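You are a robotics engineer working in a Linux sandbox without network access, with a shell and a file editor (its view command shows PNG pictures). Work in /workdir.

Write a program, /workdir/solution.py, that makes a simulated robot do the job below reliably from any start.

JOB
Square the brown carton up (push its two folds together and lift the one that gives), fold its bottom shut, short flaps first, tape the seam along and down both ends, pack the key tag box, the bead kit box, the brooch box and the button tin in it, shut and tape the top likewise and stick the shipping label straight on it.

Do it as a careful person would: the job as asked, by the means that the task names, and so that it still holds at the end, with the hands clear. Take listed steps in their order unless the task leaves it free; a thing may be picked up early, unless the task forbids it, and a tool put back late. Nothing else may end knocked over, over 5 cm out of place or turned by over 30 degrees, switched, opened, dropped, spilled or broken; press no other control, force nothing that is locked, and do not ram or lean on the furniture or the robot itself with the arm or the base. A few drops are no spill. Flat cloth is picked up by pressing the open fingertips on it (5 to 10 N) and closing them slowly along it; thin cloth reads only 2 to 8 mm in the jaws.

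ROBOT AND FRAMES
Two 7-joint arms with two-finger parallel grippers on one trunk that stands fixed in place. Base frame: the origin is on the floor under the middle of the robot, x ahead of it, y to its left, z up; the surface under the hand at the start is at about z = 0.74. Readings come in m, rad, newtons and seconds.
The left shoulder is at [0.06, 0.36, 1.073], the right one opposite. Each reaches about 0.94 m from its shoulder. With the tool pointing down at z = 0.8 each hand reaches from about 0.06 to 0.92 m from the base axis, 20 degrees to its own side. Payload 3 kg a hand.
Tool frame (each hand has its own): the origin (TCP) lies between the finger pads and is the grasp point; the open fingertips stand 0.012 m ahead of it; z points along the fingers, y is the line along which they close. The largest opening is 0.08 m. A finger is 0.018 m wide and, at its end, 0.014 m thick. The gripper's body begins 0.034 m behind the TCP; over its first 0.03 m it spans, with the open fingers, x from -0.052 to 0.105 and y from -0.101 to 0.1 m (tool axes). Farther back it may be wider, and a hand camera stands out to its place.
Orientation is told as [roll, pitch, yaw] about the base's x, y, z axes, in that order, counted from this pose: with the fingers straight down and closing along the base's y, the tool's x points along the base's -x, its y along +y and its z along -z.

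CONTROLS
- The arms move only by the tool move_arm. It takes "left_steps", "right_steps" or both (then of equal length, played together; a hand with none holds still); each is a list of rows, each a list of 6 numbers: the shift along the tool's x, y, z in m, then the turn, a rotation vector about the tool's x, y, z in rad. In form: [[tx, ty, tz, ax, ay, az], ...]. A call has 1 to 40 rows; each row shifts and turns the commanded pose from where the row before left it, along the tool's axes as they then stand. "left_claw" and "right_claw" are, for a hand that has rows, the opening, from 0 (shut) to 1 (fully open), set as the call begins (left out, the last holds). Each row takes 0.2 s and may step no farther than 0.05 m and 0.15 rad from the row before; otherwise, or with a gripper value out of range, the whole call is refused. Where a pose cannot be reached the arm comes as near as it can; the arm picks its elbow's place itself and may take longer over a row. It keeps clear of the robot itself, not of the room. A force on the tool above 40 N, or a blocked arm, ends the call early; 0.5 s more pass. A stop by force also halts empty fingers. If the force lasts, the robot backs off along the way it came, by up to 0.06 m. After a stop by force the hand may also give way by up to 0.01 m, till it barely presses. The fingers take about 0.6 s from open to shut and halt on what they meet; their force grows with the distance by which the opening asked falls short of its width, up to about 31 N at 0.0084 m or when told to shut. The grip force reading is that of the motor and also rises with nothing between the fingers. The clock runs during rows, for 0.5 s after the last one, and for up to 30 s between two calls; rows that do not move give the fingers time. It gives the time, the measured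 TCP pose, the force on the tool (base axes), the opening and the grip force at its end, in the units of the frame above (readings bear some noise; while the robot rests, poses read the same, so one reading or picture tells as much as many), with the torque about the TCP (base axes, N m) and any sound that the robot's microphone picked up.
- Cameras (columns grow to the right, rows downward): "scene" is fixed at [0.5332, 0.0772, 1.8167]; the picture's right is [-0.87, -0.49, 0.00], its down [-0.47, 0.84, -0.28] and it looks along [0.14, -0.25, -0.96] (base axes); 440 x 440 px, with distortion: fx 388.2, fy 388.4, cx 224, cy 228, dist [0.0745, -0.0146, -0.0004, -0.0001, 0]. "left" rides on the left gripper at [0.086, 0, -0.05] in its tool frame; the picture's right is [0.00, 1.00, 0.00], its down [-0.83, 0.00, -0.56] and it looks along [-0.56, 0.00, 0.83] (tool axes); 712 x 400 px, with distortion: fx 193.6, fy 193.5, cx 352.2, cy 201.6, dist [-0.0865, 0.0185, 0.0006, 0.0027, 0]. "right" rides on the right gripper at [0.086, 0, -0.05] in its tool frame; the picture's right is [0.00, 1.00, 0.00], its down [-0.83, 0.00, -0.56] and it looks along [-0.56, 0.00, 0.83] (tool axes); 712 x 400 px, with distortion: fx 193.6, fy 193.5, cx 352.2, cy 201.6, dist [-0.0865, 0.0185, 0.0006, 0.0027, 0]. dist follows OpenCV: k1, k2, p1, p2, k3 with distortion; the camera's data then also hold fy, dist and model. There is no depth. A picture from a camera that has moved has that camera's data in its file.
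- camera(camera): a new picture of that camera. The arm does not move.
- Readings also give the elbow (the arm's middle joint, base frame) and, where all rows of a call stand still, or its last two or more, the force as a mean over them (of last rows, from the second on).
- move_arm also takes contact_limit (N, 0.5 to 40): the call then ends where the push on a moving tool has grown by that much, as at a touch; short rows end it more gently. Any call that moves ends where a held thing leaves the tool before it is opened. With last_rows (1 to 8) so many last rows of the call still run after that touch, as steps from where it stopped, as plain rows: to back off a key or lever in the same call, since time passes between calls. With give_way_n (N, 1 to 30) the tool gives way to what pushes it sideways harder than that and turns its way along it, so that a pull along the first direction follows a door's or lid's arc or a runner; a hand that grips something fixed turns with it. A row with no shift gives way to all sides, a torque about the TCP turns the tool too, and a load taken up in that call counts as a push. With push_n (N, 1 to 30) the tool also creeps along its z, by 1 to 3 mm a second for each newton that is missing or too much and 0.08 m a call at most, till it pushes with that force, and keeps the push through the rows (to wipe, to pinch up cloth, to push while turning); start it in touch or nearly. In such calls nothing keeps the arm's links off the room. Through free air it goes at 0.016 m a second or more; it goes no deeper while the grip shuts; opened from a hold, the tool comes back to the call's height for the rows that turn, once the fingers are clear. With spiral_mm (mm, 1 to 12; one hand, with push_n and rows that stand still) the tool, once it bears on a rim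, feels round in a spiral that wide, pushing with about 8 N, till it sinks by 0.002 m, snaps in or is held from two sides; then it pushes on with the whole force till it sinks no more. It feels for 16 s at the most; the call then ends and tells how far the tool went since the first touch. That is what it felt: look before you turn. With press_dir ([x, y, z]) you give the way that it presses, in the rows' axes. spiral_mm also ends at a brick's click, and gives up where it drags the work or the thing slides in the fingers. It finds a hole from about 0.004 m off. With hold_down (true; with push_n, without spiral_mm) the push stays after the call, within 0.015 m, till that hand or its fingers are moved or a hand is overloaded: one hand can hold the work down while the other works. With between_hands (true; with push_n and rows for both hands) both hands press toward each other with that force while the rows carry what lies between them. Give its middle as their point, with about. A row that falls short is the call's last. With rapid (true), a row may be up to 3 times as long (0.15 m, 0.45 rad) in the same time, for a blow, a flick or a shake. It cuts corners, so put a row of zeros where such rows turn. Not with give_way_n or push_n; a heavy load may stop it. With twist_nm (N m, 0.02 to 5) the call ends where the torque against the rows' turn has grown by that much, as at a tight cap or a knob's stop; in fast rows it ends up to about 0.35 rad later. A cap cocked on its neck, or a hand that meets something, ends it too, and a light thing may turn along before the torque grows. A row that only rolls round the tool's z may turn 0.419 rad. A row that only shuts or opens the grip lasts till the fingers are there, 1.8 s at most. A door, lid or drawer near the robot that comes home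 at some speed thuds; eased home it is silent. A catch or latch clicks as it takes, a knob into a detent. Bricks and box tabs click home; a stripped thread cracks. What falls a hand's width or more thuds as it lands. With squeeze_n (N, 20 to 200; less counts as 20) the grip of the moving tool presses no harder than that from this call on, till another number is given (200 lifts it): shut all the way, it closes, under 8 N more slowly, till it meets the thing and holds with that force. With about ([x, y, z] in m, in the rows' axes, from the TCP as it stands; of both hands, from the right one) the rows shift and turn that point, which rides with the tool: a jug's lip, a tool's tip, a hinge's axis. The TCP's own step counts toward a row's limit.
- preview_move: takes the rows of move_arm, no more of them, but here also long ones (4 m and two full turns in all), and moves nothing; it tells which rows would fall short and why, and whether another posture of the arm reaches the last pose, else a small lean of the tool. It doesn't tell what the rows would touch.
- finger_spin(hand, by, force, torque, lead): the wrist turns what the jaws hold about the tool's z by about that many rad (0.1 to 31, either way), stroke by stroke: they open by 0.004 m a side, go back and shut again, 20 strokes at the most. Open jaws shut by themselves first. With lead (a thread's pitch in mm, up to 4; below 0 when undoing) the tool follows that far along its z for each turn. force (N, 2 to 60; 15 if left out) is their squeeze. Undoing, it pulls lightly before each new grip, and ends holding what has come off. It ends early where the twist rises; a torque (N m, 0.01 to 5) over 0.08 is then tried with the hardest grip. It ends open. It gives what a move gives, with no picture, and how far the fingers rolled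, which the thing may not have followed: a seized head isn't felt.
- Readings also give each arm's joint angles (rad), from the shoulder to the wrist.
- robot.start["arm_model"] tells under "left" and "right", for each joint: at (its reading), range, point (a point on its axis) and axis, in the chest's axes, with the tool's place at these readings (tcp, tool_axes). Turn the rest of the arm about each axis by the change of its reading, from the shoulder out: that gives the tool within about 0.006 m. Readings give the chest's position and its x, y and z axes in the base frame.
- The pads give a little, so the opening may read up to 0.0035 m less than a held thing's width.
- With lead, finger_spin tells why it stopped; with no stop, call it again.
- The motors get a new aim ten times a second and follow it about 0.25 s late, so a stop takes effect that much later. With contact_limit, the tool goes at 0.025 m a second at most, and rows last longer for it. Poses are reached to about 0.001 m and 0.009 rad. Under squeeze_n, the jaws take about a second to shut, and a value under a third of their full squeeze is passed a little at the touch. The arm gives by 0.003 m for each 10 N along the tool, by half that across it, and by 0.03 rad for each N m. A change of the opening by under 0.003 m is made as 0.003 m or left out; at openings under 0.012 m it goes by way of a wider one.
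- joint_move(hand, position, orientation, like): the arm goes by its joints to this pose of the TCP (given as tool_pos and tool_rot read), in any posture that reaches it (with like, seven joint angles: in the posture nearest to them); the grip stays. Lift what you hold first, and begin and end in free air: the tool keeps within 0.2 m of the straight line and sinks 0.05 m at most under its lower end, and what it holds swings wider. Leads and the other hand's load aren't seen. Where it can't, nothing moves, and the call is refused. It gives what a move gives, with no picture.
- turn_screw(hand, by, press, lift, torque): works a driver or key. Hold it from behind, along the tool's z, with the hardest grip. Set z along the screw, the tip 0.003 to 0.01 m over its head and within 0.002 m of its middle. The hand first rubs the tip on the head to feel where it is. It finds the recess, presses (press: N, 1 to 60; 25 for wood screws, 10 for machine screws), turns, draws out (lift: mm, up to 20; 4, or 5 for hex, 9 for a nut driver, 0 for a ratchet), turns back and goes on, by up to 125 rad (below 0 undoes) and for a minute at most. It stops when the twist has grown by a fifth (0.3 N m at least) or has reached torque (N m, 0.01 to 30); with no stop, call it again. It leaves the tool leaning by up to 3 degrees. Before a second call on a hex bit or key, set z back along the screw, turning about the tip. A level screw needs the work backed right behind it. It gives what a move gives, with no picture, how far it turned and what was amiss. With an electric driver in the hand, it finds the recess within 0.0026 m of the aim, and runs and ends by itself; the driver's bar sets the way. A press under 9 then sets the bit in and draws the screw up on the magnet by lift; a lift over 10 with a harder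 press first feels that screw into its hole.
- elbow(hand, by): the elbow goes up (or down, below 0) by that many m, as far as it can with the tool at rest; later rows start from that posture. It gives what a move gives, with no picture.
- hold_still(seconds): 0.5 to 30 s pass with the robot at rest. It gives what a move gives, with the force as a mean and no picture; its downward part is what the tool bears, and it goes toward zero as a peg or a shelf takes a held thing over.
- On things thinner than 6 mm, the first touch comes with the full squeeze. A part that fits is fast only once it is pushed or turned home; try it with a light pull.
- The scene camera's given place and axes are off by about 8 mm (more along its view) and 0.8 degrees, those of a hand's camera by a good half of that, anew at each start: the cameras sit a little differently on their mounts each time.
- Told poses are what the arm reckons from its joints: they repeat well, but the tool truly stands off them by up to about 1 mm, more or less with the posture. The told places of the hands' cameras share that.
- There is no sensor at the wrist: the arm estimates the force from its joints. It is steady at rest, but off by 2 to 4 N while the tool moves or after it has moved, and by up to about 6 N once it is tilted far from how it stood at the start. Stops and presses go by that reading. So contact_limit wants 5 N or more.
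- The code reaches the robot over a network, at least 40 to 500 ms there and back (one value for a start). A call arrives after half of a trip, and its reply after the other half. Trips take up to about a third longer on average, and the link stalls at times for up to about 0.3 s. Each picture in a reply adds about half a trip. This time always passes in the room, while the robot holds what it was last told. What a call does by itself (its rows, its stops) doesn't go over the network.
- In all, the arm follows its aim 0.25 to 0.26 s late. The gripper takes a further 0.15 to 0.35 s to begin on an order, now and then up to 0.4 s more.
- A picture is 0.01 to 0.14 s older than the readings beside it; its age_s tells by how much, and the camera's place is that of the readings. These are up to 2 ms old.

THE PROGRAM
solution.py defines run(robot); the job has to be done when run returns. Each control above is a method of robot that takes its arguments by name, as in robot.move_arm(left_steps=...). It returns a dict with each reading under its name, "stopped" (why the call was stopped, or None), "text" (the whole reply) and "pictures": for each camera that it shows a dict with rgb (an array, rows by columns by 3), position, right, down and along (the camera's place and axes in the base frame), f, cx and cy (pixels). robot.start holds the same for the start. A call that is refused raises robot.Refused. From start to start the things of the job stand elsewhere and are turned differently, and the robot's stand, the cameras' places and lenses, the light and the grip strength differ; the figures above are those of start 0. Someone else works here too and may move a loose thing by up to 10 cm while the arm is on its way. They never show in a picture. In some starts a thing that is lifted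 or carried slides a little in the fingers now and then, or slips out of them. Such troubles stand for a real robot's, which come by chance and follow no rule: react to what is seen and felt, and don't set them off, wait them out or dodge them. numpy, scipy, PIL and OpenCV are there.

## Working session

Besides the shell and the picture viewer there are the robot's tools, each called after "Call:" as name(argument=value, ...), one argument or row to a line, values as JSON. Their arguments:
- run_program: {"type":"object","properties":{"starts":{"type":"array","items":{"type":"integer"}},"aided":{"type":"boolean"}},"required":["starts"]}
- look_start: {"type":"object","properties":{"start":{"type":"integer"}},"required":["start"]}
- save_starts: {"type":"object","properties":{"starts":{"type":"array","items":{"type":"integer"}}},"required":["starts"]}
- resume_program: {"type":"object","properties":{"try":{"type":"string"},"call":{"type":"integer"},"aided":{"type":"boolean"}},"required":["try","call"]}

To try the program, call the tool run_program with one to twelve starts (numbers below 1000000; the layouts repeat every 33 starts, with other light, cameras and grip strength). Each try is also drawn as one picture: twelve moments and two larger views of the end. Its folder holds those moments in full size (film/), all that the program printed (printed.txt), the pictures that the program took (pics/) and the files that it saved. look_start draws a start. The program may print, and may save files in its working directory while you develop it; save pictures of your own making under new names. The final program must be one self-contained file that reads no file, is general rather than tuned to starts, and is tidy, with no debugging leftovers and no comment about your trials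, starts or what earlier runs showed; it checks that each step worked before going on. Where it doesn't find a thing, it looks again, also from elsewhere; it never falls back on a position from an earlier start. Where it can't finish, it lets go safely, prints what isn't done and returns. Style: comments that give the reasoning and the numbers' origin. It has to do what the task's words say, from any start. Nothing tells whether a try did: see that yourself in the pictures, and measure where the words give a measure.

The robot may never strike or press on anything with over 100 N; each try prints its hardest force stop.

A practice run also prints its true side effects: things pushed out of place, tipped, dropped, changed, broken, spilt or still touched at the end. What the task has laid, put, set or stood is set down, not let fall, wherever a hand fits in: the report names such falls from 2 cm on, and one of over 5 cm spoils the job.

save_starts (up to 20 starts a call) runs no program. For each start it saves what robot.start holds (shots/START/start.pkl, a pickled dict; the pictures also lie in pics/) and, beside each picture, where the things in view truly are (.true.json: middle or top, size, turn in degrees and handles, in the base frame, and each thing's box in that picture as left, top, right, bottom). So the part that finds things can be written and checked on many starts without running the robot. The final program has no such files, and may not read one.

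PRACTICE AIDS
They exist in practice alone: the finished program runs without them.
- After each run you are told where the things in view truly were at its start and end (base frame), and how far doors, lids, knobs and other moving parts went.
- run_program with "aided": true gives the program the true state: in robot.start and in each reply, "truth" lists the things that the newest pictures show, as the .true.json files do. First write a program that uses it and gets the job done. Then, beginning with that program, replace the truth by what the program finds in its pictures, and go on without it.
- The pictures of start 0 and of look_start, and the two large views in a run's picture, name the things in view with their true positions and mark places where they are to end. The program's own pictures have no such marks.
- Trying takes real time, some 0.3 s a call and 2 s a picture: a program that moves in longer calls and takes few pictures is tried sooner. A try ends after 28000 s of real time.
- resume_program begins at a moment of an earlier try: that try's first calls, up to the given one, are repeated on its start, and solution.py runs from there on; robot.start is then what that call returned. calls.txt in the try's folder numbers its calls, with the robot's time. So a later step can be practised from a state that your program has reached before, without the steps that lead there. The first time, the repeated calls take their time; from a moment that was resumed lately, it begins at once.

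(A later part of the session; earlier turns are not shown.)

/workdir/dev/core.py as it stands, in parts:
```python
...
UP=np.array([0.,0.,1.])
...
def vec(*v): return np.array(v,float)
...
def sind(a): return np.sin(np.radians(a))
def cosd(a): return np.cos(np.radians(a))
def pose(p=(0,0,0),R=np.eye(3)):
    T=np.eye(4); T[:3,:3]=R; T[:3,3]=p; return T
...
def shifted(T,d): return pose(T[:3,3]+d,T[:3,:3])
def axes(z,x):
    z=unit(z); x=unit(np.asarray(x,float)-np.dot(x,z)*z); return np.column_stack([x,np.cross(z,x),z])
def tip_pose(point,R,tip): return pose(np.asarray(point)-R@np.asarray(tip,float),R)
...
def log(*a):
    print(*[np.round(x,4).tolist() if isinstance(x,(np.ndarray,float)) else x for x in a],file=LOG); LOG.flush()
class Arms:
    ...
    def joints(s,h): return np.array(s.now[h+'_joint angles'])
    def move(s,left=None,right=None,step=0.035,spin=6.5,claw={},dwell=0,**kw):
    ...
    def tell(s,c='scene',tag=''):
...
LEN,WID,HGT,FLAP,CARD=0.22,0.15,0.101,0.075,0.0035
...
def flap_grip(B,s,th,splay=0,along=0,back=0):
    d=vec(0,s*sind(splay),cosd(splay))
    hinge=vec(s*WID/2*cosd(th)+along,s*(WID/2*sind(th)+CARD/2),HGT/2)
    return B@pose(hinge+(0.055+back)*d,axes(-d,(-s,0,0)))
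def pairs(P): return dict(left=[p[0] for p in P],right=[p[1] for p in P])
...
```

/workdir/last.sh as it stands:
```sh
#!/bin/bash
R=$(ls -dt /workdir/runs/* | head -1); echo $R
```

```bash
cd /workdir && sed -i 's/return B@pose(hinge+(0.055+back)\*d,axes(-d,(-s,0,0)))/return B@pose(hinge+(0.055+back)*d,axes(-d,(-1,0,0)))/' dev/core.py && grep -n "0.055+back" dev/core.py && cat dev/core.py dev/e11.py > solution.py
```

```text
107:    return B@pose(hinge+(0.055+back)*d,axes(-d,(-1,0,0)))
```

Call:
resume_program(
  try="016_start4",
  call=77,
  aided=true,
)

```text
start 4: the program ran to its end; ended at 145 s after 34 calls; force stops 0; side effects: none; picture: runs/020_start4/film.png
truly, at the start (base frame, m): brown carton middle [0.578, -0.154, 0.742], turned -99.0 degrees; key tag box middle [0.502, 0.026, 0.754], turned -16.0 degrees; brown carton inside top [0.533, -0.147, 0.818], turned -99.0 degrees; bead kit box middle [0.46, 0.125, 0.757], turned -90.0 degrees; brooch box middle [0.652, 0.025, 0.756], turned 80.0 degrees; button tin middle [0.568, 0.123, 0.754], turned 123.0 degrees; shipping label middle [0.746, 0.017, 0.815], turned -105.0 degrees; brown carton back wall middle [0.554, -0.302, 0.751], turned to 178.0 degrees (shut 90.0, open 0.0); brown carton back top flap middle [0.642, -0.316, 0.751], turned to 0.0 degrees (shut 90.0, open 0.0); brown carton back bottom flap middle [0.467, -0.288, 0.751], turned to 0.0 degrees (shut 90.0, open 0.0); brown carton front top flap middle [0.665, -0.168, 0.742], turned to 0.0 degrees (shut 90.0, open 0.0); brown carton left wall middle [0.583, -0.119, 0.748], turned to 2.0 degrees (shut 90.0, open 0.0); brown carton front bottom flap middle [0.49, -0.14, 0.742], turned to 0.0 degrees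 (shut 90.0, open 0.0); brown carton left top flap middle [0.667, -0.132, 0.748], turned to 0.0 degrees (shut 90.0, open 0.0); label feeder middle [0.771, 0.01, 0.777], turned -105.0 degrees; red tape gun middle [0.596, -0.574, 0.769], turned 10.0 degrees
truly, at the end (base frame, m): brown carton middle [0.621, -0.097, 0.866], turned -180.0 degrees; key tag box middle [0.502, 0.026, 0.754], turned -16.0 degrees; brown carton inside top [0.622, -0.174, 0.911], turned -180.0 degrees; bead kit box middle [0.46, 0.125, 0.757], turned -90.0 degrees; shipping label middle [0.746, 0.017, 0.815], turned -105.0 degrees; brown carton back bottom flap middle [0.618, -0.26, 0.954], turned to -14.9 degrees (shut 90.0, open 0.0); brown carton front bottom flap middle [0.621, -0.087, 0.954], turned to -14.9 degrees (shut 90.0, open 0.0); brown carton left bottom flap middle [0.731, -0.173, 0.951], turned to 0.0 degrees (shut 90.0, open 0.0); brown carton right bottom flap middle [0.508, -0.174, 0.951], turned to 0.8 degrees (shut 90.0, open 0.0); brown carton back wall middle [0.618, -0.251, 0.866], turned to 91.7 degrees (shut 90.0, open 0.0); brown carton left wall middle [0.731, -0.173, 0.866], turned to 88.3 degrees (shut 90.0, open 0.0); brown carton right wall middle [0.508, -0.174, 0.866], turned to 88.3 degrees (shut 90.0, open 0.0); brown carton back top flap middle [0.618, -0.25, 0.778], turned to 0.6 degrees (shut 90.0, open 0.0); brown carton front top flap middle [0.621, -0.098, 0.778], turned to 1.2 degrees (shut 90.0, open 0.0); brown carton left top flap middle [0.731, -0.173, 0.782], turned to 0.0 degrees (shut 90.0, open 0.0); brown carton right top flap middle [0.508, -0.174, 0.782], turned to 1.0 degrees (shut 90.0, open 0.0)
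truly, parts that move: brown carton back wall turns from 90 (shut) to 0 (open) degrees: 178 at the start, 45 to 178 on the way, 91.7 at the end; brown carton back top flap turns from 90 (shut) to 0 (open) degrees: 0 at the start, 0 to 1 on the way, 0.6 at the end; brown carton back bottom flap turns from 90 (shut) to 0 (open) degrees: 0 at the start, -32.5 to 0.2 on the way, -14.9 at the end; brown carton front top flap turns from 90 (shut) to 0 (open) degrees: 0 at the start, 0 to 1.4 on the way, 1.2 at the end; brown carton left wall turns from 90 (shut) to 0 (open) degrees: 2 at the start, 2 to 135 on the way, 88.3 at the end; brown carton front bottom flap turns from 90 (shut) to 0 (open) degrees: 0 at the start, -30.7 to 0.4 on the way, -14.9 at the end; brown carton left top flap turns from 90 (shut) to 0 (open) degrees: 0 at the start, 0 to 0 on the way, 0 at the end; brown carton right bottom flap turns from 90 (shut) to 0 (open) degrees: 0.8 at the start, 0.8 to 0.8 on the way, 0.8 at the end
```

```bash
cd /workdir && R=$(./last.sh); echo $R; cut -c1-200 $R/log.txt
```

```text
/workdir/runs/020_start4
#1 t104 L [0.6404, -0.0501, 1.0848] err [-0.2, 0.6, -0.1] 0.2 F [-3.3, -0.7, 2.9] T [0.21, -0.11, 0.26] w 0.0799 0.1
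#1 t104 R [0.6404, -0.3299, 1.0856] err [0.6, -1.1, 0.4] 0.2 F [-1.1, 1.7, 1.3] T [-0.12, -0.18, -0.09] w 0.0799 0.1
  TRUTH#2  babo=0 bato=0 bawa=118 brown carton [0.696, -0.125, 0.866] yaw 176.0 tilt 90 frbo=0 frto=1 lebo=0 lewa=62 ribo=1 riwa=62
[0.6565, -0.1905, 0.866] [0.9967, -0.0815, -0.0] 62.9898
#3 t108 L [0.6998, -0.0832, 1.0623] err [0.3, -0.4, 0.2] 0.3 F [-1.4, 0.5, 0.9] T [-0.18, -0.17, 0.05] w 0.0598 0.1
#3 t108 R [0.6142, -0.2982, 1.0627] err [0.7, -0.0, 0.6] 0.1 F [-0.5, 0.5, -0.5] T [-0.07, -0.12, 0.02] w 0.0598 0.0
[0.689, 0.686, -0.253, 1.178, 0.609, 1.171, 0.209] [-0.831, 0.04, 0.831, 2.093, 0.475, 1.038, -0.168]
#4 t110 L [0.6958, -0.1255, 0.9726] err [-0.2, -0.6, 1.1] 0.2 F [-2.0, -1.0, 1.5] T [0.11, -0.24, 0.23] w 0.0598 0.1
#4 t110 R [0.6167, -0.256, 0.9725] err [-0.3, 0.1, 1.0] 0.2 F [-1.4, 0.2, 0.1] T [-0.05, -0.18, -0.04] w 0.0598 0.0
#5 t112 L [0.6972, -0.1032, 0.966] err [-0.7, -1.4, -0.3] 0.5 F [-2.9, -4.4, 0.3] T [0.32, -0.29, 0.0] w 0.0034 25.5
#5 t112 R [0.6153, -0.2779, 0.9666] err [0.2, 1.3, 0.3] 0.4 F [-0.3, 4.7, -0.9] T [-0.27, 0.03, -0.17] w 0.0034 25.3
  TRUTH#6  babo=-24 bato=1 bawa=116 brown carton [0.694, -0.124, 0.867] yaw 175.0 tilt 90 frbo=-23 frto=1 lebo=0 leto=0 lewa=64 ribo=1 riwa=64
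#7 t114 L [0.6199, -0.0667, 0.9665] err [-0.1, -0.9, -0.6] 0.3 F [0.4, -4.3, 1.5] T [0.19, -0.1, -0.02] w 0.0034 24.7
#7 t114 R [0.6199, -0.272, 0.9677] err [-0.1, 2.2, 0.6] 0.5 F [-2.8, 4.4, 0.3] T [-0.32, -0.2, -0.14] w 0.0034 25.4
  TRUTH#8  babo=-29 bato=1 bawa=90 brown carton [0.619, -0.093, 0.87] yaw -180.0 tilt 90 frbo=-29 frto=1 lebo=0 leto=0 lewa=90 ribo=1 riwa=90
#9 t116 L [0.5649, -0.0916, 0.9673] err [2.4, 0.9, 0.2] 1.1 F [4.9, 0.2, 1.6] T [0.29, -0.3, 0.32] w 0.0034 25.2
#9 t116 R [0.6753, -0.2476, 0.967] err [-2.2, -0.1, -0.1] 1.2 F [-6.9, -0.1, -0.1] T [-0.31, -0.05, 0.32] w 0.0037 25.0
  TRUTH#10  babo=-27 bato=1 bawa=45 brown carton [0.564, -0.116, 0.87] yaw -178.0 tilt 91 frbo=-29 frto=1 lebo=0 leto=0 lewa=135 ribo=1 rito=1 riwa=135
#11 t117 L [0.6188, -0.0677, 0.9668] err [-1.2, -1.9, -0.3] 0.3 F [-1.3, -4.1, 1.2] T [0.12, -0.12, 0.13] w 0.0034 24.9
#11 t117 R [0.6202, -0.2733, 0.9671] err [0.2, 1.0, -0.0] 0.3 F [-1.5, 5.3, -0.6] T [-0.17, -0.24, 0.0] w 0.0034 25.6
#12 t118 L [0.6191, -0.067, 0.9642] err [-0.9, -1.2, 0.1] 0.2 F [-0.9, -3.7, 1.5] T [0.13, -0.11, 0.13] w 0.0034 25.0
#12 t118 R [0.6197, -0.2726, 0.965] err [-0.3, 1.6, 0.9] 0.5 F [-1.8, 5.0, -0.4] T [-0.16, -0.33, 0.12] w 0.0034 25.1
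#13 t121 L [0.6195, -0.0934, 0.9719] err [-0.5, -0.1, 0.4] 0.2 F [0.3, 0.1, 1.0] T [-0.1, -0.03, -0.03] w 0.0602 0.1
#13 t121 R [0.6205, -0.2468, 0.9721] err [0.5, -0.0, 0.6] 0.4 F [-1.0, 1.1, -0.5] T [-0.02, -0.25, -0.02] w 0.0598 0.1
  TRUTH#14 free 140 babo=-13 bato=1 bawa=91 brown carton [0.619, -0.094, 0.866] yaw -179.0 tilt 90 frbo=-14 frto=1 lebo=0 leto=0 lewa=89 ribo=1 rito=1 riwa=89
#15 t122 L [0.6193, -0.0945, 0.9718] err [0.3, -0.2, 0.3] 0.3 F [0.5, 0.3, 1.2] T [-0.16, 0.02, -0.11] w 0.0602 0.1
#15 t122 R [0.6199, -0.2474, 0.9723] err [-0.1, 0.3, 0.8] 0.4 F [-1.3, 1.2, -0.5] T [-0.03, -0.24, -0.04] w 0.0598 0.0
#16 t124 L [0.6171, -0.077, 0.9659] err [-1.9, -6.0, -0.4] 0.9 F [-0.8, -13.2, 1.1] T [-0.2, -0.09, 0.07] w 0.0034 24.8
#16 t124 R [0.6196, -0.2648, 0.9656] err [-0.4, 6.2, -0.7] 1.0 F [-1.0, 11.8, 0.0] T [0.37, -0.11, -0.11] w 0.0071 24.7
#17 t125 L [0.6173, -0.0723, 0.9666] err [-2.7, -6.5, -0.5] 0.6 F [-1.9, -13.1, 0.5] T [-0.11, -0.07, 0.16] w 0.0034 25.4
#17 t125 R [0.6195, -0.268, 0.9665] err [-0.5, 6.2, -0.6] 0.5 F [-0.7, 12.7, -0.3] T [0.16, -0.15, -0.17] w 0.0065 25.3
#18 t127 L [0.5584, -0.1006, 0.9674] err [3.4, 2.7, 0.3] 1.3 F [4.0, 3.4, 1.3] T [0.45, -0.25, 0.46] w 0.0041 24.5
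#18 t127 R [0.6835, -0.2381, 0.9668] err [-1.5, -1.3, -0.3] 1.4 F [-5.9, -3.4, -0.7] T [-0.5, -0.06, 0.63] w 0.0068 25.0
  TRUTH#19  babo=-22 bato=1 bawa=45 brown carton [0.561, -0.128, 0.87] yaw -175.0 tilt 86 frbo=-24 frto=1 lebo=0 leto=0 lewa=135 ribo=1 riwa=135
#20 t128 L [0.6181, -0.0696, 0.9673] err [-1.9, -3.8, 0.2] 0.8 F [-1.6, -9.0, 1.0] T [-0.04, 0.07, 0.01] w 0.0034 24.5
#20 t128 R [0.6203, -0.2707, 0.9668] err [0.3, 3.5, -0.3] 0.6 F [-0.6, 6.9, 0.1] T [-0.04, -0.44, 0.11] w 0.0034 24.7
#21 t129 L [0.6187, -0.0693, 0.9645] err [-1.3, -3.5, 0.4] 0.9 F [-1.5, -7.8, 1.6] T [-0.07, 0.05, 0.02] w 0.0034 24.3
#21 t129 R [0.6196, -0.2708, 0.964] err [-0.4, 3.5, -0.1] 0.6 F [-0.2, 6.3, 0.9] T [-0.14, -0.32, 0.2] w 0.0034 24.8
#22 t132 L [0.6196, -0.0939, 0.9715] err [-0.4, -0.6, 0.0] 0.3 F [-1.0, 0.0, 0.7] T [-0.04, -0.16, 0.07] w 0.0598 0.1
#22 t132 R [0.6203, -0.2467, 0.9723] err [0.3, 0.1, 0.8] 0.4 F [-0.6, 0.5, -0.4] T [0.05, -0.15, 0.0] w 0.0598 0.0
  TRUTH#23 free 150 babo=-15 bato=1 bawa=94 brown carton [0.621, -0.093, 0.866] yaw 180.0 tilt 90 frbo=-14 frto=1 lebo=0 leto=0 lewa=86 ribo=1 rito=1 riwa=86
#24 t133 L [0.6206, -0.0945, 0.9711] err [-0.4, -1.1, -0.4] 0.2 F [-1.0, 0.1, 0.5] T [-0.06, -0.13, 0.06] w 0.0598 0.1
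#24 t133 R [0.6108, -0.2464, 0.972] err [-0.2, 0.2, 0.5] 0.2 F [-0.7, 0.3, -0.3] T [0.13, -0.05, 0.09] w 0.0598 0.1
#25 t135 L [0.6187, -0.0769, 0.9655] err [-2.7, -6.7, -0.8] 0.9 F [-1.8, -13.4, 0.0] T [-0.15, -0.11, 0.26] w 0.0034 25.0
#25 t135 R [0.6105, -0.2633, 0.9659] err [-0.1, 6.5, -0.4] 1.1 F [0.3, 13.9, -0.1] T [0.3, -0.01, -0.07] w 0.0075 25.3
#26 t136 L [0.6172, -0.0732, 0.9667] err [-2.8, -7.4, -0.4] 1.0 F [-1.1, -13.6, -0.4] T [-0.15, -0.17, 0.13] w 0.0034 25.0
#26 t136 R [0.6196, -0.2675, 0.9668] err [-0.4, 6.7, -0.3] 0.8 F [-0.7, 13.4, -0.6] T [0.21, -0.07, -0.02] w 0.0071 24.7
#27 t138 L [0.5532, -0.1114, 0.9671] err [3.7, 3.7, -0.0] 1.5 F [3.3, 7.5, 1.5] T [0.52, -0.24, 0.53] w 0.0065 25.4
#27 t138 R [0.6901, -0.2276, 0.9671] err [-0.4, -2.7, -0.0] 1.6 F [-5.1, -6.9, 0.2] T [-0.4, -0.01, 0.77] w 0.0099 25.1
  TRUTH#28  babo=-18 bato=1 bawa=45 brown carton [0.56, -0.134, 0.87] yaw -167.0 tilt 88 frbo=-23 frto=1 lebo=0 leto=0 lewa=135 ribo=1 riwa=135
#29 t140 L [0.6182, -0.0701, 0.9672] err [-1.8, -4.3, 0.1] 1.0 F [-1.7, -6.8, 1.1] T [0.02, -0.04, -0.12] w 0.0034 24.9
#29 t140 R [0.6198, -0.2705, 0.9664] err [-0.2, 3.7, -0.7] 0.6 F [-1.2, 8.4, -0.5] T [-0.11, -0.45, 0.19] w 0.0034 24.6
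#30 t141 L [0.6187, -0.07, 0.9647] err [-1.3, -4.2, 0.6] 0.9 F [-1.2, -5.1, 1.9] T [0.11, -0.06, -0.16] w 0.0034 25.1
#30 t141 R [0.6201, -0.2703, 0.9636] err [0.1, 4.0, -0.5] 0.5 F [-1.8, 7.0, 0.0] T [-0.19, -0.5, 0.27] w 0.0034 25.0
#31 t143 L [0.6196, -0.0942, 0.9712] err [-0.4, -1.0, -0.3] 0.5 F [-1.8, 0.8, 0.5] T [-0.13, -0.11, 0.04] w 0.0602 0.1
#31 t143 R [0.6205, -0.2462, 0.9716] err [0.5, 0.6, 0.1] 0.4 F [-1.1, 1.0, -1.6] T [-0.06, -0.19, -0.02] w 0.0598 0.0
  TRUTH#32 free 160 babo=-15 bato=1 bawa=92 brown carton [0.621, -0.097, 0.866] yaw -180.0 tilt 90 frbo=-15 frto=1 lebo=0 leto=0 lewa=88 ribo=1 rito=1 riwa=88
#33 t145 L [0.6199, -0.0519, 1.0618] err [-0.1, -0.9, -0.3] 0.5 F [-0.8, -0.5, 0.7] T [0.02, -0.2, 0.03] w 0.0602 0.1
#33 t145 R [0.6203, -0.2887, 1.0623] err [0.3, 0.3, 0.2] 0.4 F [-0.8, -0.5, 0.1] T [0.03, 0.03, 0.01] w 0.0598 0.0
  TRUTH#34  babo=-15 bato=1 bawa=92 brown carton [0.621, -0.097, 0.866] yaw -180.0 tilt 90 frbo=-15 frto=1 lebo=0 leto=0 lewa=88 ribo=1 riwa=88
```

```bash
cd /workdir && cat dev/e7.py; grep -h "TRUTH" runs/013_start4/log.txt | sed -E 's/(babo|bato|frbo|frto|lebo|leto|ribo|rito)=-?[0-9]+ ?//g' | cut -c1-150; grep -v TRUTH runs/013_start4/log.txt | cut -c1-130 | sed -n 18,50p
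```

```text
LEN,WID,HGT,FLAP,CARD=0.22,0.15,0.101,0.075,0.0035
def side_hand(B,s,along,tilt,gap,z=0.0,cam=1):
    # s=+1: hand on the box's +y wall
    zt=vec(0,-s*cosd(tilt),-sind(tilt)); xt=cam*vec(0,-s*sind(tilt),cosd(tilt))
    e=1 if tilt>0 else -1
    return B@tip_pose(vec(along,s*(WID/2+CARD+gap),z+0.009*e),axes(zt,xt),(0.009*e*cam,0,0.012))
def run(robot):
    b=Arms(robot)
    b.tell()
    ex=Rz(-99)[:,0]; ey=Rz(-99)[:,1]
    Cp=np.array(b.truth['back wall']['pivot']); log(Cp)
    mid=Cp-ex*WID/2; mid[2]=TABLE+CARD+LEN/2
    B=pose(mid,np.column_stack([UP,-ex,-ey]))
    def both(B,gap,along=0.04,tilt=22,gl=0,shear=0): return dict(left=side_hand(B,1,along+shear,tilt,gap+gl),right=side_hand(B,-1,along-shear,tilt,gap))
    P=both(B,0.03,gl=0.10)
    b.move(left=shifted(b.aim['left'],UP*0.1),claw={'left':0.08})
    b.move(left=pose((0.5,0.15,1.1),R0))
    b.move(left=shifted(P['left'],UP*0.1),right=shifted(P['right'],UP*0.1),claw={'left':0.08,'right':0.08})
    log(b.joints('left'),b.joints('right'))
    b.move(**P); b.tell()
    b.move(**both(B,0.002,gl=0.03),step=0.012); b.tell()
    b.move(**both(B,0.002),step=0.008); b.tell()
    for g in (0,-0.002,-0.004): b.move(**both(B,g),step=0.004)
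    b.tell()
    Bu=pose((0.6,-0.19,0.92),np.eye(3))
    path=[shifted(B,UP*0.07)]+[blend(shifted(B,UP*0.07),Bu,k/10) for k in range(1,11)]
    Ps=[both(x,-0.004) for x in path]
    b.move(left=[p['left'] for p in Ps],right=[p['right'] for p in Ps],step=0.02,spin=5); b.tell()
    log(b.joints('left'),b.joints('right'))
    Bd=pose((0.6,-0.19,TABLE+FLAP+HGT/2+0.002),np.eye(3))
    b.move(**both(Bd,-0.004),step=0.01); b.tell()
    b.move(**both(Bd,0.03),step=0.005); b.tell()
    for n in b.fresh: log(b.truth[n]) if 'wall' in n or 'flap' in n else 0
    b.tell('left'); b.tell('right')
  TRUTH#1  bawa=116 brown carton [0.594, -0.046, 0.842] yaw -99.0 tilt 64 lewa=64 riwa=64
  TRUTH#6  bawa=116 brown carton [0.594, -0.046, 0.842] yaw -99.0 tilt 64 lewa=64 riwa=64
  TRUTH#8  bawa=99 brown carton [0.589, -0.077, 0.852] yaw -99.0 tilt 81 lewa=81 
  TRUTH#10  bawa=90 brown carton [0.586, -0.093, 0.853] yaw -99.0 tilt 89 lewa=90 riwa=90
  TRUTH#14  bawa=90 brown carton [0.587, -0.093, 0.853] yaw -99.0 tilt 90 lewa=90 riwa=90
  TRUTH#16  bawa=117 brown carton [0.641, -0.13, 0.866] yaw 168.0 tilt 90 lewa=63 
  TRUTH#18  bawa=117 brown carton [0.641, -0.13, 0.866] yaw 168.0 tilt 90 lewa=63 riwa=63
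  TRUTH#20  bawa=117 brown carton [0.641, -0.13, 0.866] yaw 168.0 tilt 90 lewa=63
  TRUTH#21  bawa=117 brown carton [0.641, -0.13, 0.866] yaw 168.0 tilt 90 lewa=63
  TRUTH#22  bawa=117 brown carton [0.641, -0.13, 0.866] yaw 168.0 tilt 90 lewa=63
#13 t86 L [0.5833, -0.0759, 0.8925] err [1.7, 4.3, -1.0] 0.3 F [-1.8, 10.5, 5.9] T [0.22, 0.23, 0.16] w 0.0799 0.1
#13 t86 R [0.5533, -0.26, 0.8932] err [-0.4, -4.0, -0.3] 0.4 F [-5.2, -8.3, 2.6] T [-0.1, -0.19, -0.19] w 0.0799 0.1
#15 t91 L [0.6402, -0.1013, 0.9238] err [0.2, -0.3, -1.4] 0.2 F [-3.3, -1.4, 2.6] T [0.25, -0.1, 0.17] w 0.0799 0.0
#15 t91 R [0.6399, -0.2788, 0.9251] err [-0.1, 0.2, -0.1] 0.4 F [-1.0, 0.8, 1.9] T [-0.07, -0.23, 0.02] w 0.0799 0.2
[0.616, 0.675, -0.126, 1.689, 1.7, 1.0, 0.867] [-0.766, 0.609, 0.681, 1.986, 0.92, 1.119, 0.805]
#17 t93 L [0.6399, -0.1022, 0.8712] err [-0.1, -1.2, -1.5] 0.2 F [-3.1, -0.9, 3.1] T [0.09, -0.08, 0.22] w 0.0799 0.1
#17 t93 R [0.6404, -0.2791, 0.8727] err [0.4, -0.1, 0.0] 0.3 F [-0.8, 0.3, 0.8] T [0.04, -0.2, 0.08] w 0.0799 0.0
#19 t95 L [0.6401, -0.0686, 0.8716] err [0.1, -1.6, -1.1] 0.2 F [-3.1, -1.3, 3.4] T [0.24, -0.12, 0.27] w 0.0799 0.1
#19 t95 R [0.64, -0.3128, 0.873] err [0.0, 0.2, 0.3] 0.3 F [-2.1, 0.6, 0.7] T [0.08, -0.01, -0.22] w 0.0799 0.0
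{'name': 'brown carton front bottom flap', 'centre': [0.641, -0.131, 0.955], 'handles': [[0.676, -0.138, 0.985]], 'moves': 'turns'
{'name': 'brown carton back wall', 'centre': [0.546, -0.251, 0.866], 'moves': 'turns', 'axis': [0.0, 0.0, 1.0], 'pivot': [0.439, -
{'name': 'brown carton front top flap', 'centre': [0.641, -0.131, 0.778], 'handles': [[0.641, -0.132, 0.748]], 'moves': 'turns', '
{'name': 'brown carton left wall', 'centre': [0.703, -0.214, 0.866], 'moves': 'turns', 'axis': [0.0, 0.0, 1.0], 'pivot': [0.654, -
{'name': 'brown carton back bottom flap', 'centre': [0.546, -0.251, 0.955], 'handles': [[0.511, -0.244, 0.985]], 'moves': 'turns',
{'name': 'brown carton left bottom flap', 'centre': [0.703, -0.214, 0.951], 'handles': [[0.687, -0.233, 0.981]], 'moves': 'turns',
{'name': 'brown carton back top flap', 'centre': [0.546, -0.251, 0.778], 'handles': [[0.546, -0.251, 0.748]], 'moves': 'turns', 'a
{'name': 'brown carton left top flap', 'centre': [0.703, -0.214, 0.782], 'handles': [[0.703, -0.214, 0.752]], 'moves': 'turns', 'a
```

```bash
cd /workdir && cat dev/e4.py; for r in 007_start4 008_start4 009_start4; do echo == $r; ls runs/$r; (cat runs/$r/log.txt 2>/dev/null || cat runs/$r/printed.txt) | sed -E 's/(babo|bato|frbo|frto|lebo|leto|ribo|rito)=-?[0-9]+ ?//g; s/ T \[.*//' | cut -c1-130 | tail -32; done
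```

```text
def run(robot):
    b=Arms(robot)
    b.tell(); b.tell('left')
    t=b.truth['brown carton']; w=b.truth['back wall']
    ex=Rz(t['yaw'])[:,0]; ey=Rz(t['yaw'])[:,1]
    Cp=np.array(w['pivot']); log(Cp,w)
    def corner(th,dl=0,pre=0.005):
        D=np.sqrt(0.22**2+0.15**2+2*0.22*0.15*cosd(th))
        d0=np.degrees(np.arctan2(0.22*sind(th),0.15+0.22*cosd(th)))
        d=max(d0,dl) if dl<89 else dl
        u=-ex*cosd(d)+UP*sind(d)
        hd=max(d,42)
        R=axes(ex*cosd(hd)-UP*sind(hd),-ey)
        out=0.0035/sind(th/2)-0.006/np.tan(np.radians(th/2))
        return tip_pose(Cp+u*(D+out-pre),R,(0,0,0.012))
    b.move(left=shifted(b.aim['left'],UP*0.03),claw={'left':0.012})
    b.move(left=corner(31,pre=-0.04))
    b.move(left=corner(31,pre=0.0),step=0.01); b.tell('left')
    b.move(left=[corner(a,pre=0.009) for a in (35,45,55,65,75,85)]+[corner(88,pre=0.012)],step=0.012); b.tell()
    b.move(right=shifted(b.aim['right'],ex*0.06+UP*0.04)); b.tell()
    b.move(right=pose((0.35,-0.55,1.0),b.aim['right'][:3,:3]))
    for top in (120,150,170):
        seq=[a for a in range(90,top+1,5)]
        b.move(left=[corner(a,90 if a>130 else 0,pre=0.008) for a in seq],step=0.012); b.tell('scene',top)
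        if top<170:
            continue
    b.move(left=[corner(a,90,pre=0.004) for a in range(165,40,-10)],step=0.012); b.tell('scene','free')
    b.tell('left')
== 007_start4
calls.txt
film
film.png
log.txt
pics
printed.txt
solution.py
  TRUTH#5 3 bawa=178 brown carton [0.577, -0.154, 0.749] yaw -99.0 tilt 2 lewa=2 red tape gun [0.596, -0.574, 0.769] yaw 10.0 tilt
#6 t10 L [0.5968, -0.0363, 0.7744] err [0.9, 4.7, -1.6] 0.5 F [2.0, 10.2, -0.6]
#6 t10 R [0.5359, -0.4186, 0.7525] err [-0.7, -3.5, -0.5] 0.1 F [-2.1, -10.4, -1.6]
  TRUTH#7 6 bawa=178 brown carton [0.577, -0.153, 0.756] yaw -99.0 tilt 3 lewa=2 red tape gun [0.596, -0.574, 0.769] yaw 10.0 tilt
#8 t11 L [0.5975, -0.0367, 0.79] err [1.8, 5.4, -1.2] 0.5 F [1.1, 11.6, -0.9]
#8 t11 R [0.5357, -0.4178, 0.7527] err [-1.1, -3.7, -0.3] 0.2 F [-1.7, -11.7, -2.2]
  TRUTH#9 10 bawa=178 brown carton [0.578, -0.153, 0.767] yaw -99.0 tilt 6 lewa=2 red tape gun [0.596, -0.574, 0.769] yaw 10.0 til
#10 t13 L [0.5964, -0.0399, 0.8283] err [1.0, 4.2, 0.1] 0.3 F [0.8, 9.1, 0.6]
#10 t13 R [0.5365, -0.416, 0.7525] err [-0.6, -3.9, -0.5] 0.2 F [-3.1, -12.0, -1.4]
  TRUTH#11 20 bawa=178 brown carton [0.577, -0.154, 0.793] yaw -99.0 tilt 12 lewa=2 red tape gun [0.596, -0.574, 0.769] yaw 10.0 t
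#12 t14 L [0.5972, -0.0439, 0.858] err [3.1, 8.4, 1.0] 0.6 F [3.1, 19.4, 3.7]
#12 t14 R [0.5368, -0.4128, 0.7522] err [-1.6, -8.7, -0.8] 0.4 F [-3.7, -22.3, -2.3]
  TRUTH#13 30 bawa=178 brown carton [0.578, -0.155, 0.814] yaw -99.0 tilt 16 lewa=2 red tape gun [0.596, -0.574, 0.769] yaw 10.0 t
#14 t17 L [0.5935, -0.0657, 0.9044] err [2.2, 4.2, 1.8] 0.2 F [0.8, 10.7, 1.9]
#14 t17 R [0.5403, -0.393, 0.7542] err [-0.5, -4.2, -0.2] 1.0 F [-2.6, -11.2, -2.0]
  TRUTH#15 45 bawa=135 brown carton [0.578, -0.153, 0.817] yaw -99.0 tilt 43 lewa=45 riwa=45
#16 t19 L [0.5898, -0.0895, 0.9419] err [2.1, 3.3, 4.4] 0.2 F [1.4, 9.5, 4.9]
#16 t19 R [0.5443, -0.3733, 0.756] err [0.3, -4.7, 0.3] 0.8 F [-1.8, -10.6, -2.8]
  TRUTH#17 60 bawa=118 brown carton [0.579, -0.154, 0.836] yaw -99.0 tilt 58 lewa=62 riwa=62
#18 t21 L [0.585, -0.1178, 0.9662] err [1.5, 1.6, 6.7] 0.2 F [1.2, 8.5, 9.7]
#18 t21 R [0.5485, -0.3487, 0.7564] err [0.5, -5.0, 0.4] 0.6 F [-3.0, -8.3, -1.2]
  TRUTH#19 75 bawa=102 brown carton [0.578, -0.155, 0.849] yaw -99.0 tilt 74 lewa=78 
#20 t22 L [0.5811, -0.1428, 0.9746] err [1.5, 1.4, 7.7] 0.2 F [2.2, 5.0, 8.1]
#20 t22 R [0.5521, -0.3236, 0.756] err [0.4, -3.8, 0.6] 0.8 F [-1.5, -6.8, -0.7]
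  TRUTH#21 88 bawa=87 brown carton [0.578, -0.155, 0.853] yaw -99.0 tilt 88 lewa=93 
  TRUTH#22  bawa=87 brown carton [0.578, -0.155, 0.853] yaw -99.0 tilt 88 lewa=93 riwa=93
  TRUTH#23  bawa=87 brown carton [0.578, -0.155, 0.853] yaw -99.0 tilt 88 lewa=93 red tape gun [0.596, -0.574, 0.769] yaw 10.0 til
#24 t25 L [0.5876, -0.0957, 0.9685] err [0.2, -0.9, 1.6] 0.2 F [0.5, 0.2, 0.4]
  TRUTH#25  bawa=99 brown carton [0.581, -0.129, 0.85] yaw -99.0 tilt 76 lewa=81 riwa=81
#26 t28 L [0.5979, -0.0262, 0.9681] err [-0.4, -0.5, 1.2] 0.1 F [-0.1, -0.8, 0.1]
  TRUTH#27  bawa=149 brown carton [0.59, -0.058, 0.795] yaw -98.0 tilt 29 lewa=31 riwa=31
  TRUTH#29  bawa=149 brown carton [0.59, -0.058, 0.795] yaw -98.0 tilt 29 lewa=31 riwa=31
== 008_start4
calls.txt
film
film.png
log.txt
pics
printed.txt
solution.py
#5 t10 L [0.5974, -0.037, 0.7824] err [1.8, 5.6, -0.6] 0.8 F [1.8, 11.4, -0.9]
#5 t10 R [0.5362, -0.4191, 0.7529] err [-0.5, -4.4, -0.1] 0.3 F [-2.4, -11.5, -2.8]
#6 t11 L [0.5979, -0.0375, 0.7815] err [2.6, 7.1, -1.5] 1.0 F [2.3, 16.0, -0.6]
#6 t11 R [0.536, -0.419, 0.7526] err [-1.0, -6.2, -0.4] 0.4 F [-3.4, -16.1, -1.7]
#7 t12 L [0.5978, -0.0372, 0.7823] err [2.8, 9.4, -0.7] 1.0 F [2.7, 19.5, 0.3]
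#7 t12 R [0.5359, -0.4179, 0.7526] err [-1.4, -7.1, -0.4] 0.4 F [-3.7, -19.7, -2.5]
#8 t13 L [0.5983, -0.0375, 0.7818] err [3.6, 11.0, -1.2] 1.0 F [2.8, 22.9, 1.2]
#8 t13 R [0.5361, -0.4179, 0.7524] err [-1.5, -9.1, -0.6] 0.4 F [-4.8, -24.0, -2.3]
#9 t13 L [0.5993, -0.0377, 0.7823] err [4.9, 12.8, -0.7] 1.1 F [4.2, 26.8, 1.4]
#9 t13 R [0.5362, -0.4179, 0.7523] err [-1.8, -11.1, -0.7] 0.5 F [-4.5, -28.0, -1.4]
  TRUTH#10  bawa=171 brown carton [0.579, -0.154, 0.756] yaw -99.0 tilt 7 lewa=9 red tape gun [0.596, -0.574, 0.769] yaw 10.0 tilt
#11 t16 L [0.5959, -0.0498, 0.8608] err [2.1, 4.4, 1.8] 0.4 F [1.8, 10.7, 2.0]
#11 t16 R [0.5378, -0.4068, 0.7525] err [-0.9, -4.6, -0.5] 0.4 F [-2.3, -13.8, -0.5]
  TRUTH#12  bawa=149 brown carton [0.579, -0.153, 0.795] yaw -99.0 tilt 29 lewa=31 
#13 t18 L [0.5901, -0.0907, 0.9438] err [2.7, 4.0, 4.3] 0.4 F [1.0, 12.6, 7.5]
#13 t18 R [0.5441, -0.3716, 0.7563] err [-0.2, -5.0, 0.6] 1.2 F [-4.1, -13.6, -2.1]
  TRUTH#14 60 bawa=117 brown carton [0.579, -0.153, 0.837] yaw -99.0 tilt 59 lewa=63 riwa=63
[1.4, 11.7, 7.5] [-3.4, -13.0, -1.8]
  TRUTH#16 held bawa=117 brown carton [0.579, -0.153, 0.837] yaw -99.0 tilt 59 lewa=63 riwa=63
#17 t31 L [0.5956, -0.0602, 0.8951] err [3.6, 5.1, 4.7] 0.3 F [1.9, 13.7, 10.3]
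#17 t31 R [0.5406, -0.3952, 0.7552] err [0.3, -2.9, 1.5] 0.6 F [-3.1, -8.3, 3.4]
#18 t32 L [0.5966, -0.0493, 0.8624] err [2.8, 4.9, 3.4] 0.3 F [2.9, 12.2, 6.9]
#18 t32 R [0.5388, -0.4052, 0.7554] err [0.1, -3.0, 2.4] 0.3 F [-1.9, -7.9, 2.5]
  TRUTH#19  bawa=151 brown carton [0.579, -0.152, 0.796] yaw -99.0 tilt 29 lewa=29 
#20 t34 L [0.5963, -0.0412, 0.8253] err [0.9, 2.9, 1.1] 0.2 F [1.6, 6.4, 2.7]
#20 t34 R [0.5373, -0.4133, 0.7547] err [0.2, -1.2, 1.7] 0.3 F [-0.4, -5.5, 4.0]
  TRUTH#21  bawa=161 brown carton [0.578, -0.152, 0.777] yaw -99.0 tilt 19 lewa=19 
#22 t36 L [0.6017, -0.0053, 0.824] err [0.0, -0.7, -0.2] 0.1 F [-0.7, -0.1, -0.7]
  TRUTH#23 free bawa=163 brown carton [0.579, -0.142, 0.742] yaw -99.0 tilt 0 lewa=17 red tape gun [0.596, -0.574, 0.769] yaw 10.0
  TRUTH#25 free 10 s bawa=163 brown carton [0.579, -0.142, 0.742] yaw -99.0 tilt 0 lewa=17 red tape gun [0.596, -0.574, 0.769] yaw
  TRUTH#26  bawa=163 brown carton [0.579, -0.142, 0.742] yaw -99.0 tilt 0 lewa=17 red tape gun [0.596, -0.574, 0.769] yaw 10.0 til
  TRUTH#27  bawa=163 brown carton [0.579, -0.142, 0.742] yaw -99.0 tilt 0 lewa=17 red tape gun [0.596, -0.574, 0.769] yaw 10.0 til
== 009_start4
calls.txt
film
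film.png
log.txt
pics
printed.txt
solution.py
  TRUTH#1  bawa=149 brown carton [0.59, -0.058, 0.795] yaw -98.0 tilt 29 lewa=31 
  TRUTH#2  bawa=149 brown carton [0.59, -0.058, 0.795] yaw -98.0 tilt 29 lewa=31 
[0.556, -0.303, 0.75] {'name': 'brown carton back wall', 'centre': [0.569, -0.208, 0.805], 'moves': 'turns', 'axis': [-0.99, 0.14,
#3 t34 L [0.5982, -0.0263, 0.9977] err [0.1, 0.1, -0.6] 0.0 F [-0.1, 0.2, 0.2]
#4 t37 L [0.6079, 0.0708, 0.8809] err [-0.6, 0.1, -0.4] 0.5 F [-2.3, -1.5, 2.7]
#5 t39 L [0.6037, 0.0344, 0.869] err [0.5, 1.3, 0.4] 0.7 F [-1.3, 1.8, 3.3]
  TRUTH#6  bawa=149 brown carton [0.59, -0.06, 0.795] yaw -98.0 tilt 29 lewa=31 
#7 t44 L [0.5795, -0.1468, 0.9809] err [1.7, 0.7, 12.0] 0.5 F [-0.6, 3.9, 23.8]
  TRUTH#8  bawa=94 brown carton [0.578, -0.15, 0.853] yaw -99.0 tilt 86 lewa=86 riwa=86
#9 t46 R [0.5434, -0.3788, 0.796] err [-0.0, 0.5, 0.2] 0.2 F [-0.3, 0.5, -0.7]
  TRUTH#10  bawa=94 brown carton [0.578, -0.15, 0.853] yaw -99.0 tilt 86 lewa=86 riwa=86
#11 t48 R [0.3509, -0.55, 0.9996] err [0.9, 0.0, -0.4] 0.1 F [-2.0, 2.1, -1.1]
#12 t51 L [0.561, -0.262, 0.9445] err [-0.7, 0.5, -0.5] 0.3 F [-1.3, 0.7, 1.0]
  TRUTH#13 120 bawa=56 brown carton [0.571, -0.19, 0.837] yaw 81.0 tilt 124 lewa=124 red tape gun [0.596, -0.574, 0.769] yaw 10.0 
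#14 t57 L [0.557, -0.2873, 0.927] err [1.0, 15.7, 53.8] 4.4 F [-0.7, -0.5, 0.5]
  TRUTH#15 150 bawa=51 brown carton [0.571, -0.191, 0.85] yaw 80.0 tilt 145 lewa=129 red tape gun [0.596, -0.574, 0.769] yaw 10.0 
#17 t67 L [0.5567, -0.2902, 0.8884] err [0.7, 12.8, 54.6] 4.6 F [0.5, -0.1, 0.4]
  TRUTH#18 170 bawa=116 brown carton [0.594, -0.046, 0.842] yaw -99.0 tilt 64 lewa=64 riwa=64
#19 t70 L [0.5557, -0.2815, 0.9764] err [-0.3, 21.5, -119.1] 4.6 F [0.4, -0.7, 0.1]
  TRUTH#20 free bawa=116 brown carton [0.594, -0.046, 0.842] yaw -99.0 tilt 64 lewa=64 riwa=64
  TRUTH#21  bawa=116 brown carton [0.594, -0.046, 0.842] yaw -99.0 tilt 64 lewa=64 riwa=64
```

```bash
cd /workdir && sed -n 86,92p runs/020_start4/calls.txt | cut -c1-150; cat >> dev/core.py <<'E'
def short_push(B,e,phi,r=0.045,lean=15,y=0.0):
    """right hand, shut, closing along x, camera to +y; pushes the short flap at the end e*x to phi"""
    d=vec(-e*sind(phi),0,cosd(phi)); n=vec(e*cosd(phi),0,sind(phi))
    p=vec(e*LEN/2,y,HGT/2-CARD)+r*d+n*CARD/2
    R=axes(vec(0,sind(lean),-cosd(lean)),(0,1,0))
    side=e*0.014*np.clip((90-phi)/5,-1,1)
    return B@tip_pose(p+vec(side,0,0),R,(-0.009,0,0.012))
def long_push(B,s,phi,r=0.04,tilt=40,x=0.0):
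    d=vec(0,-s*sind(phi),cosd(phi)); n=vec(0,s*cosd(phi),sind(phi))
    p=vec(x,s*WID/2,HGT/2)+r*d+n*CARD
    R=axes(vec(0,-s*cosd(tilt),-sind(tilt)),(0,0,1))
    return B@tip_pose(p,R,(0.009*np.clip((tilt-phi)/5,-1,1),0,0.012))
E
cat > dev/e13.py <<'E'
def run(robot):
    b=Arms(robot)
    B=pose((0.62,-0.17,0.866),np.eye(3))
    G=flap_grip(B,-1,90,20)
    b.move(right=G,claw={'right':0.06},step=0.005,dwell=4)
    b.move(right=G@pose((0,0,-0.08)),left=flap_grip(B,1,90,45)); b.tell()
    b.move(left=flap_grip(B,1,90,60),step=0.01)
    b.move(right=shifted(short_push(B,-1,0),vec(-0.03,0,0.08)),claw={'right':0}); log(b.joints('right')); b.tell()
    for e,tops in ((-1,(45,90,110,125)),(1,(120,))):
        b.move(right=[shifted(short_push(B,e,0),vec(e*0.02,0,0.06)),shifted(short_push(B,e,0),vec(e*0.02,0,0.0))])
        last=0
        for top in tops:
            b.move(right=[short_push(B,e,a) for a in range(last,top+1,5)],step=0.01); b.tell('scene','at %d'%top)
            last=max(0,top-50)
            b.move(right=[short_push(B,e,a) for a in range(top,last-1,-10)],step=0.01); b.tell('scene','free')
        b.move(right=shifted(b.aim['right'],UP*0.1))
    b.tell('right')
E
cat dev/core.py dev/e13.py > solution.py
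```

```text
86 115.8 s move_arm
87 115.8 s camera
88 117.4 s move_arm
89 118.2 s move_arm
90 120.9 s move_arm
91 121.0 s camera
92 121.7 s move_arm
```

Call:
resume_program(
  try="020_start4",
  call=89,
  aided=true,
)

```text
start 4: the program ran to its end; ended at 153 s after 31 calls; force stops 10, the hardest at 63 N; side effects: order carton front bottom is still touched; picture: runs/021_start4/film.png
truly, at the start (base frame, m): brown carton middle [0.578, -0.154, 0.742], turned -99.0 degrees; key tag box middle [0.502, 0.026, 0.754], turned -16.0 degrees; brown carton inside top [0.533, -0.147, 0.818], turned -99.0 degrees; bead kit box middle [0.46, 0.125, 0.757], turned -90.0 degrees; brooch box middle [0.652, 0.025, 0.756], turned 80.0 degrees; button tin middle [0.568, 0.123, 0.754], turned 123.0 degrees; shipping label middle [0.746, 0.017, 0.815], turned -105.0 degrees; brown carton back wall middle [0.554, -0.302, 0.751], turned to 178.0 degrees (shut 90.0, open 0.0); brown carton back top flap middle [0.642, -0.316, 0.751], turned to 0.0 degrees (shut 90.0, open 0.0); brown carton back bottom flap middle [0.467, -0.288, 0.751], turned to 0.0 degrees (shut 90.0, open 0.0); brown carton front top flap middle [0.665, -0.168, 0.742], turned to 0.0 degrees (shut 90.0, open 0.0); brown carton left wall middle [0.583, -0.119, 0.748], turned to 2.0 degrees (shut 90.0, open 0.0); brown carton front bottom flap middle [0.49, -0.14, 0.742], turned to 0.0 degrees (shut 90.0, open 0.0); brown carton left top flap middle [0.667, -0.132, 0.748], turned to 0.0 degrees (shut 90.0, open 0.0); label feeder middle [0.771, 0.01, 0.777], turned -105.0 degrees; red tape gun middle [0.596, -0.574, 0.769], turned 10.0 degrees
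truly, at the end (base frame, m): brown carton middle [0.632, -0.095, 0.849], turned 177.0 degrees; key tag box middle [0.502, 0.026, 0.754], turned -16.0 degrees; brown carton inside top [0.626, -0.132, 0.929], turned 177.0 degrees; bead kit box middle [0.46, 0.125, 0.757], turned -90.0 degrees; brooch box middle [0.652, 0.025, 0.756], turned 80.0 degrees; button tin middle [0.568, 0.123, 0.754], turned 123.0 degrees; shipping label middle [0.746, 0.017, 0.815], turned -105.0 degrees; brown carton front bottom flap middle [0.632, -0.036, 0.915], turned to -16.1 degrees (shut 90.0, open 0.0); brown carton left bottom flap middle [0.734, -0.116, 0.967], turned to -6.5 degrees (shut 90.0, open 0.0); brown carton back bottom flap middle [0.609, -0.154, 0.965], turned to 73.1 degrees (shut 90.0, open 0.0); brown carton right bottom flap middle [0.502, -0.102, 0.956], turned to -8.2 degrees (shut 90.0, open 0.0); brown carton left wall middle [0.731, -0.164, 0.897], turned to 84.5 degrees (shut 90.0, open 0.0); brown carton back wall middle [0.606, -0.22, 0.935], turned to 95.5 degrees (shut 90.0, open 0.0); brown carton right wall middle [0.507, -0.151, 0.887], turned to 84.5 degrees (shut 90.0, open 0.0); brown carton front top flap middle [0.632, -0.146, 0.776], turned to 1.4 degrees (shut 90.0, open 0.0); label feeder middle [0.771, 0.01, 0.777], turned -105.0 degrees
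truly, parts that move: brown carton back wall turns from 90 (shut) to 0 (open) degrees: 178 at the start, 45 to 178 on the way, 95.5 at the end; brown carton back top flap turns from 90 (shut) to 0 (open) degrees: 0 at the start, 0 to 1 on the way, 0.9 at the end; brown carton back bottom flap turns from 90 (shut) to 0 (open) degrees: 0 at the start, -28.8 to 123.5 on the way, 73.1 at the end; brown carton front top flap turns from 90 (shut) to 0 (open) degrees: 0 at the start, 0 to 9.5 on the way, 1.4 at the end; brown carton left wall turns from 90 (shut) to 0 (open) degrees: 2 at the start, 2 to 135 on the way, 84.5 at the end; brown carton front bottom flap turns from 90 (shut) to 0 (open) degrees: 0 at the start, -29.5 to 0.4 on the way, -16.1 at the end; brown carton left top flap turns from 90 (shut) to 0 (open) degrees: 0 at the start, -1.4 to 0.5 on the way, -1.1 at the end; brown carton right bottom flap turns from 90 (shut) to 0 (open) degrees: 0.8 at the start, -10.3 to 1.5 on the way, -8.2 at the end
```

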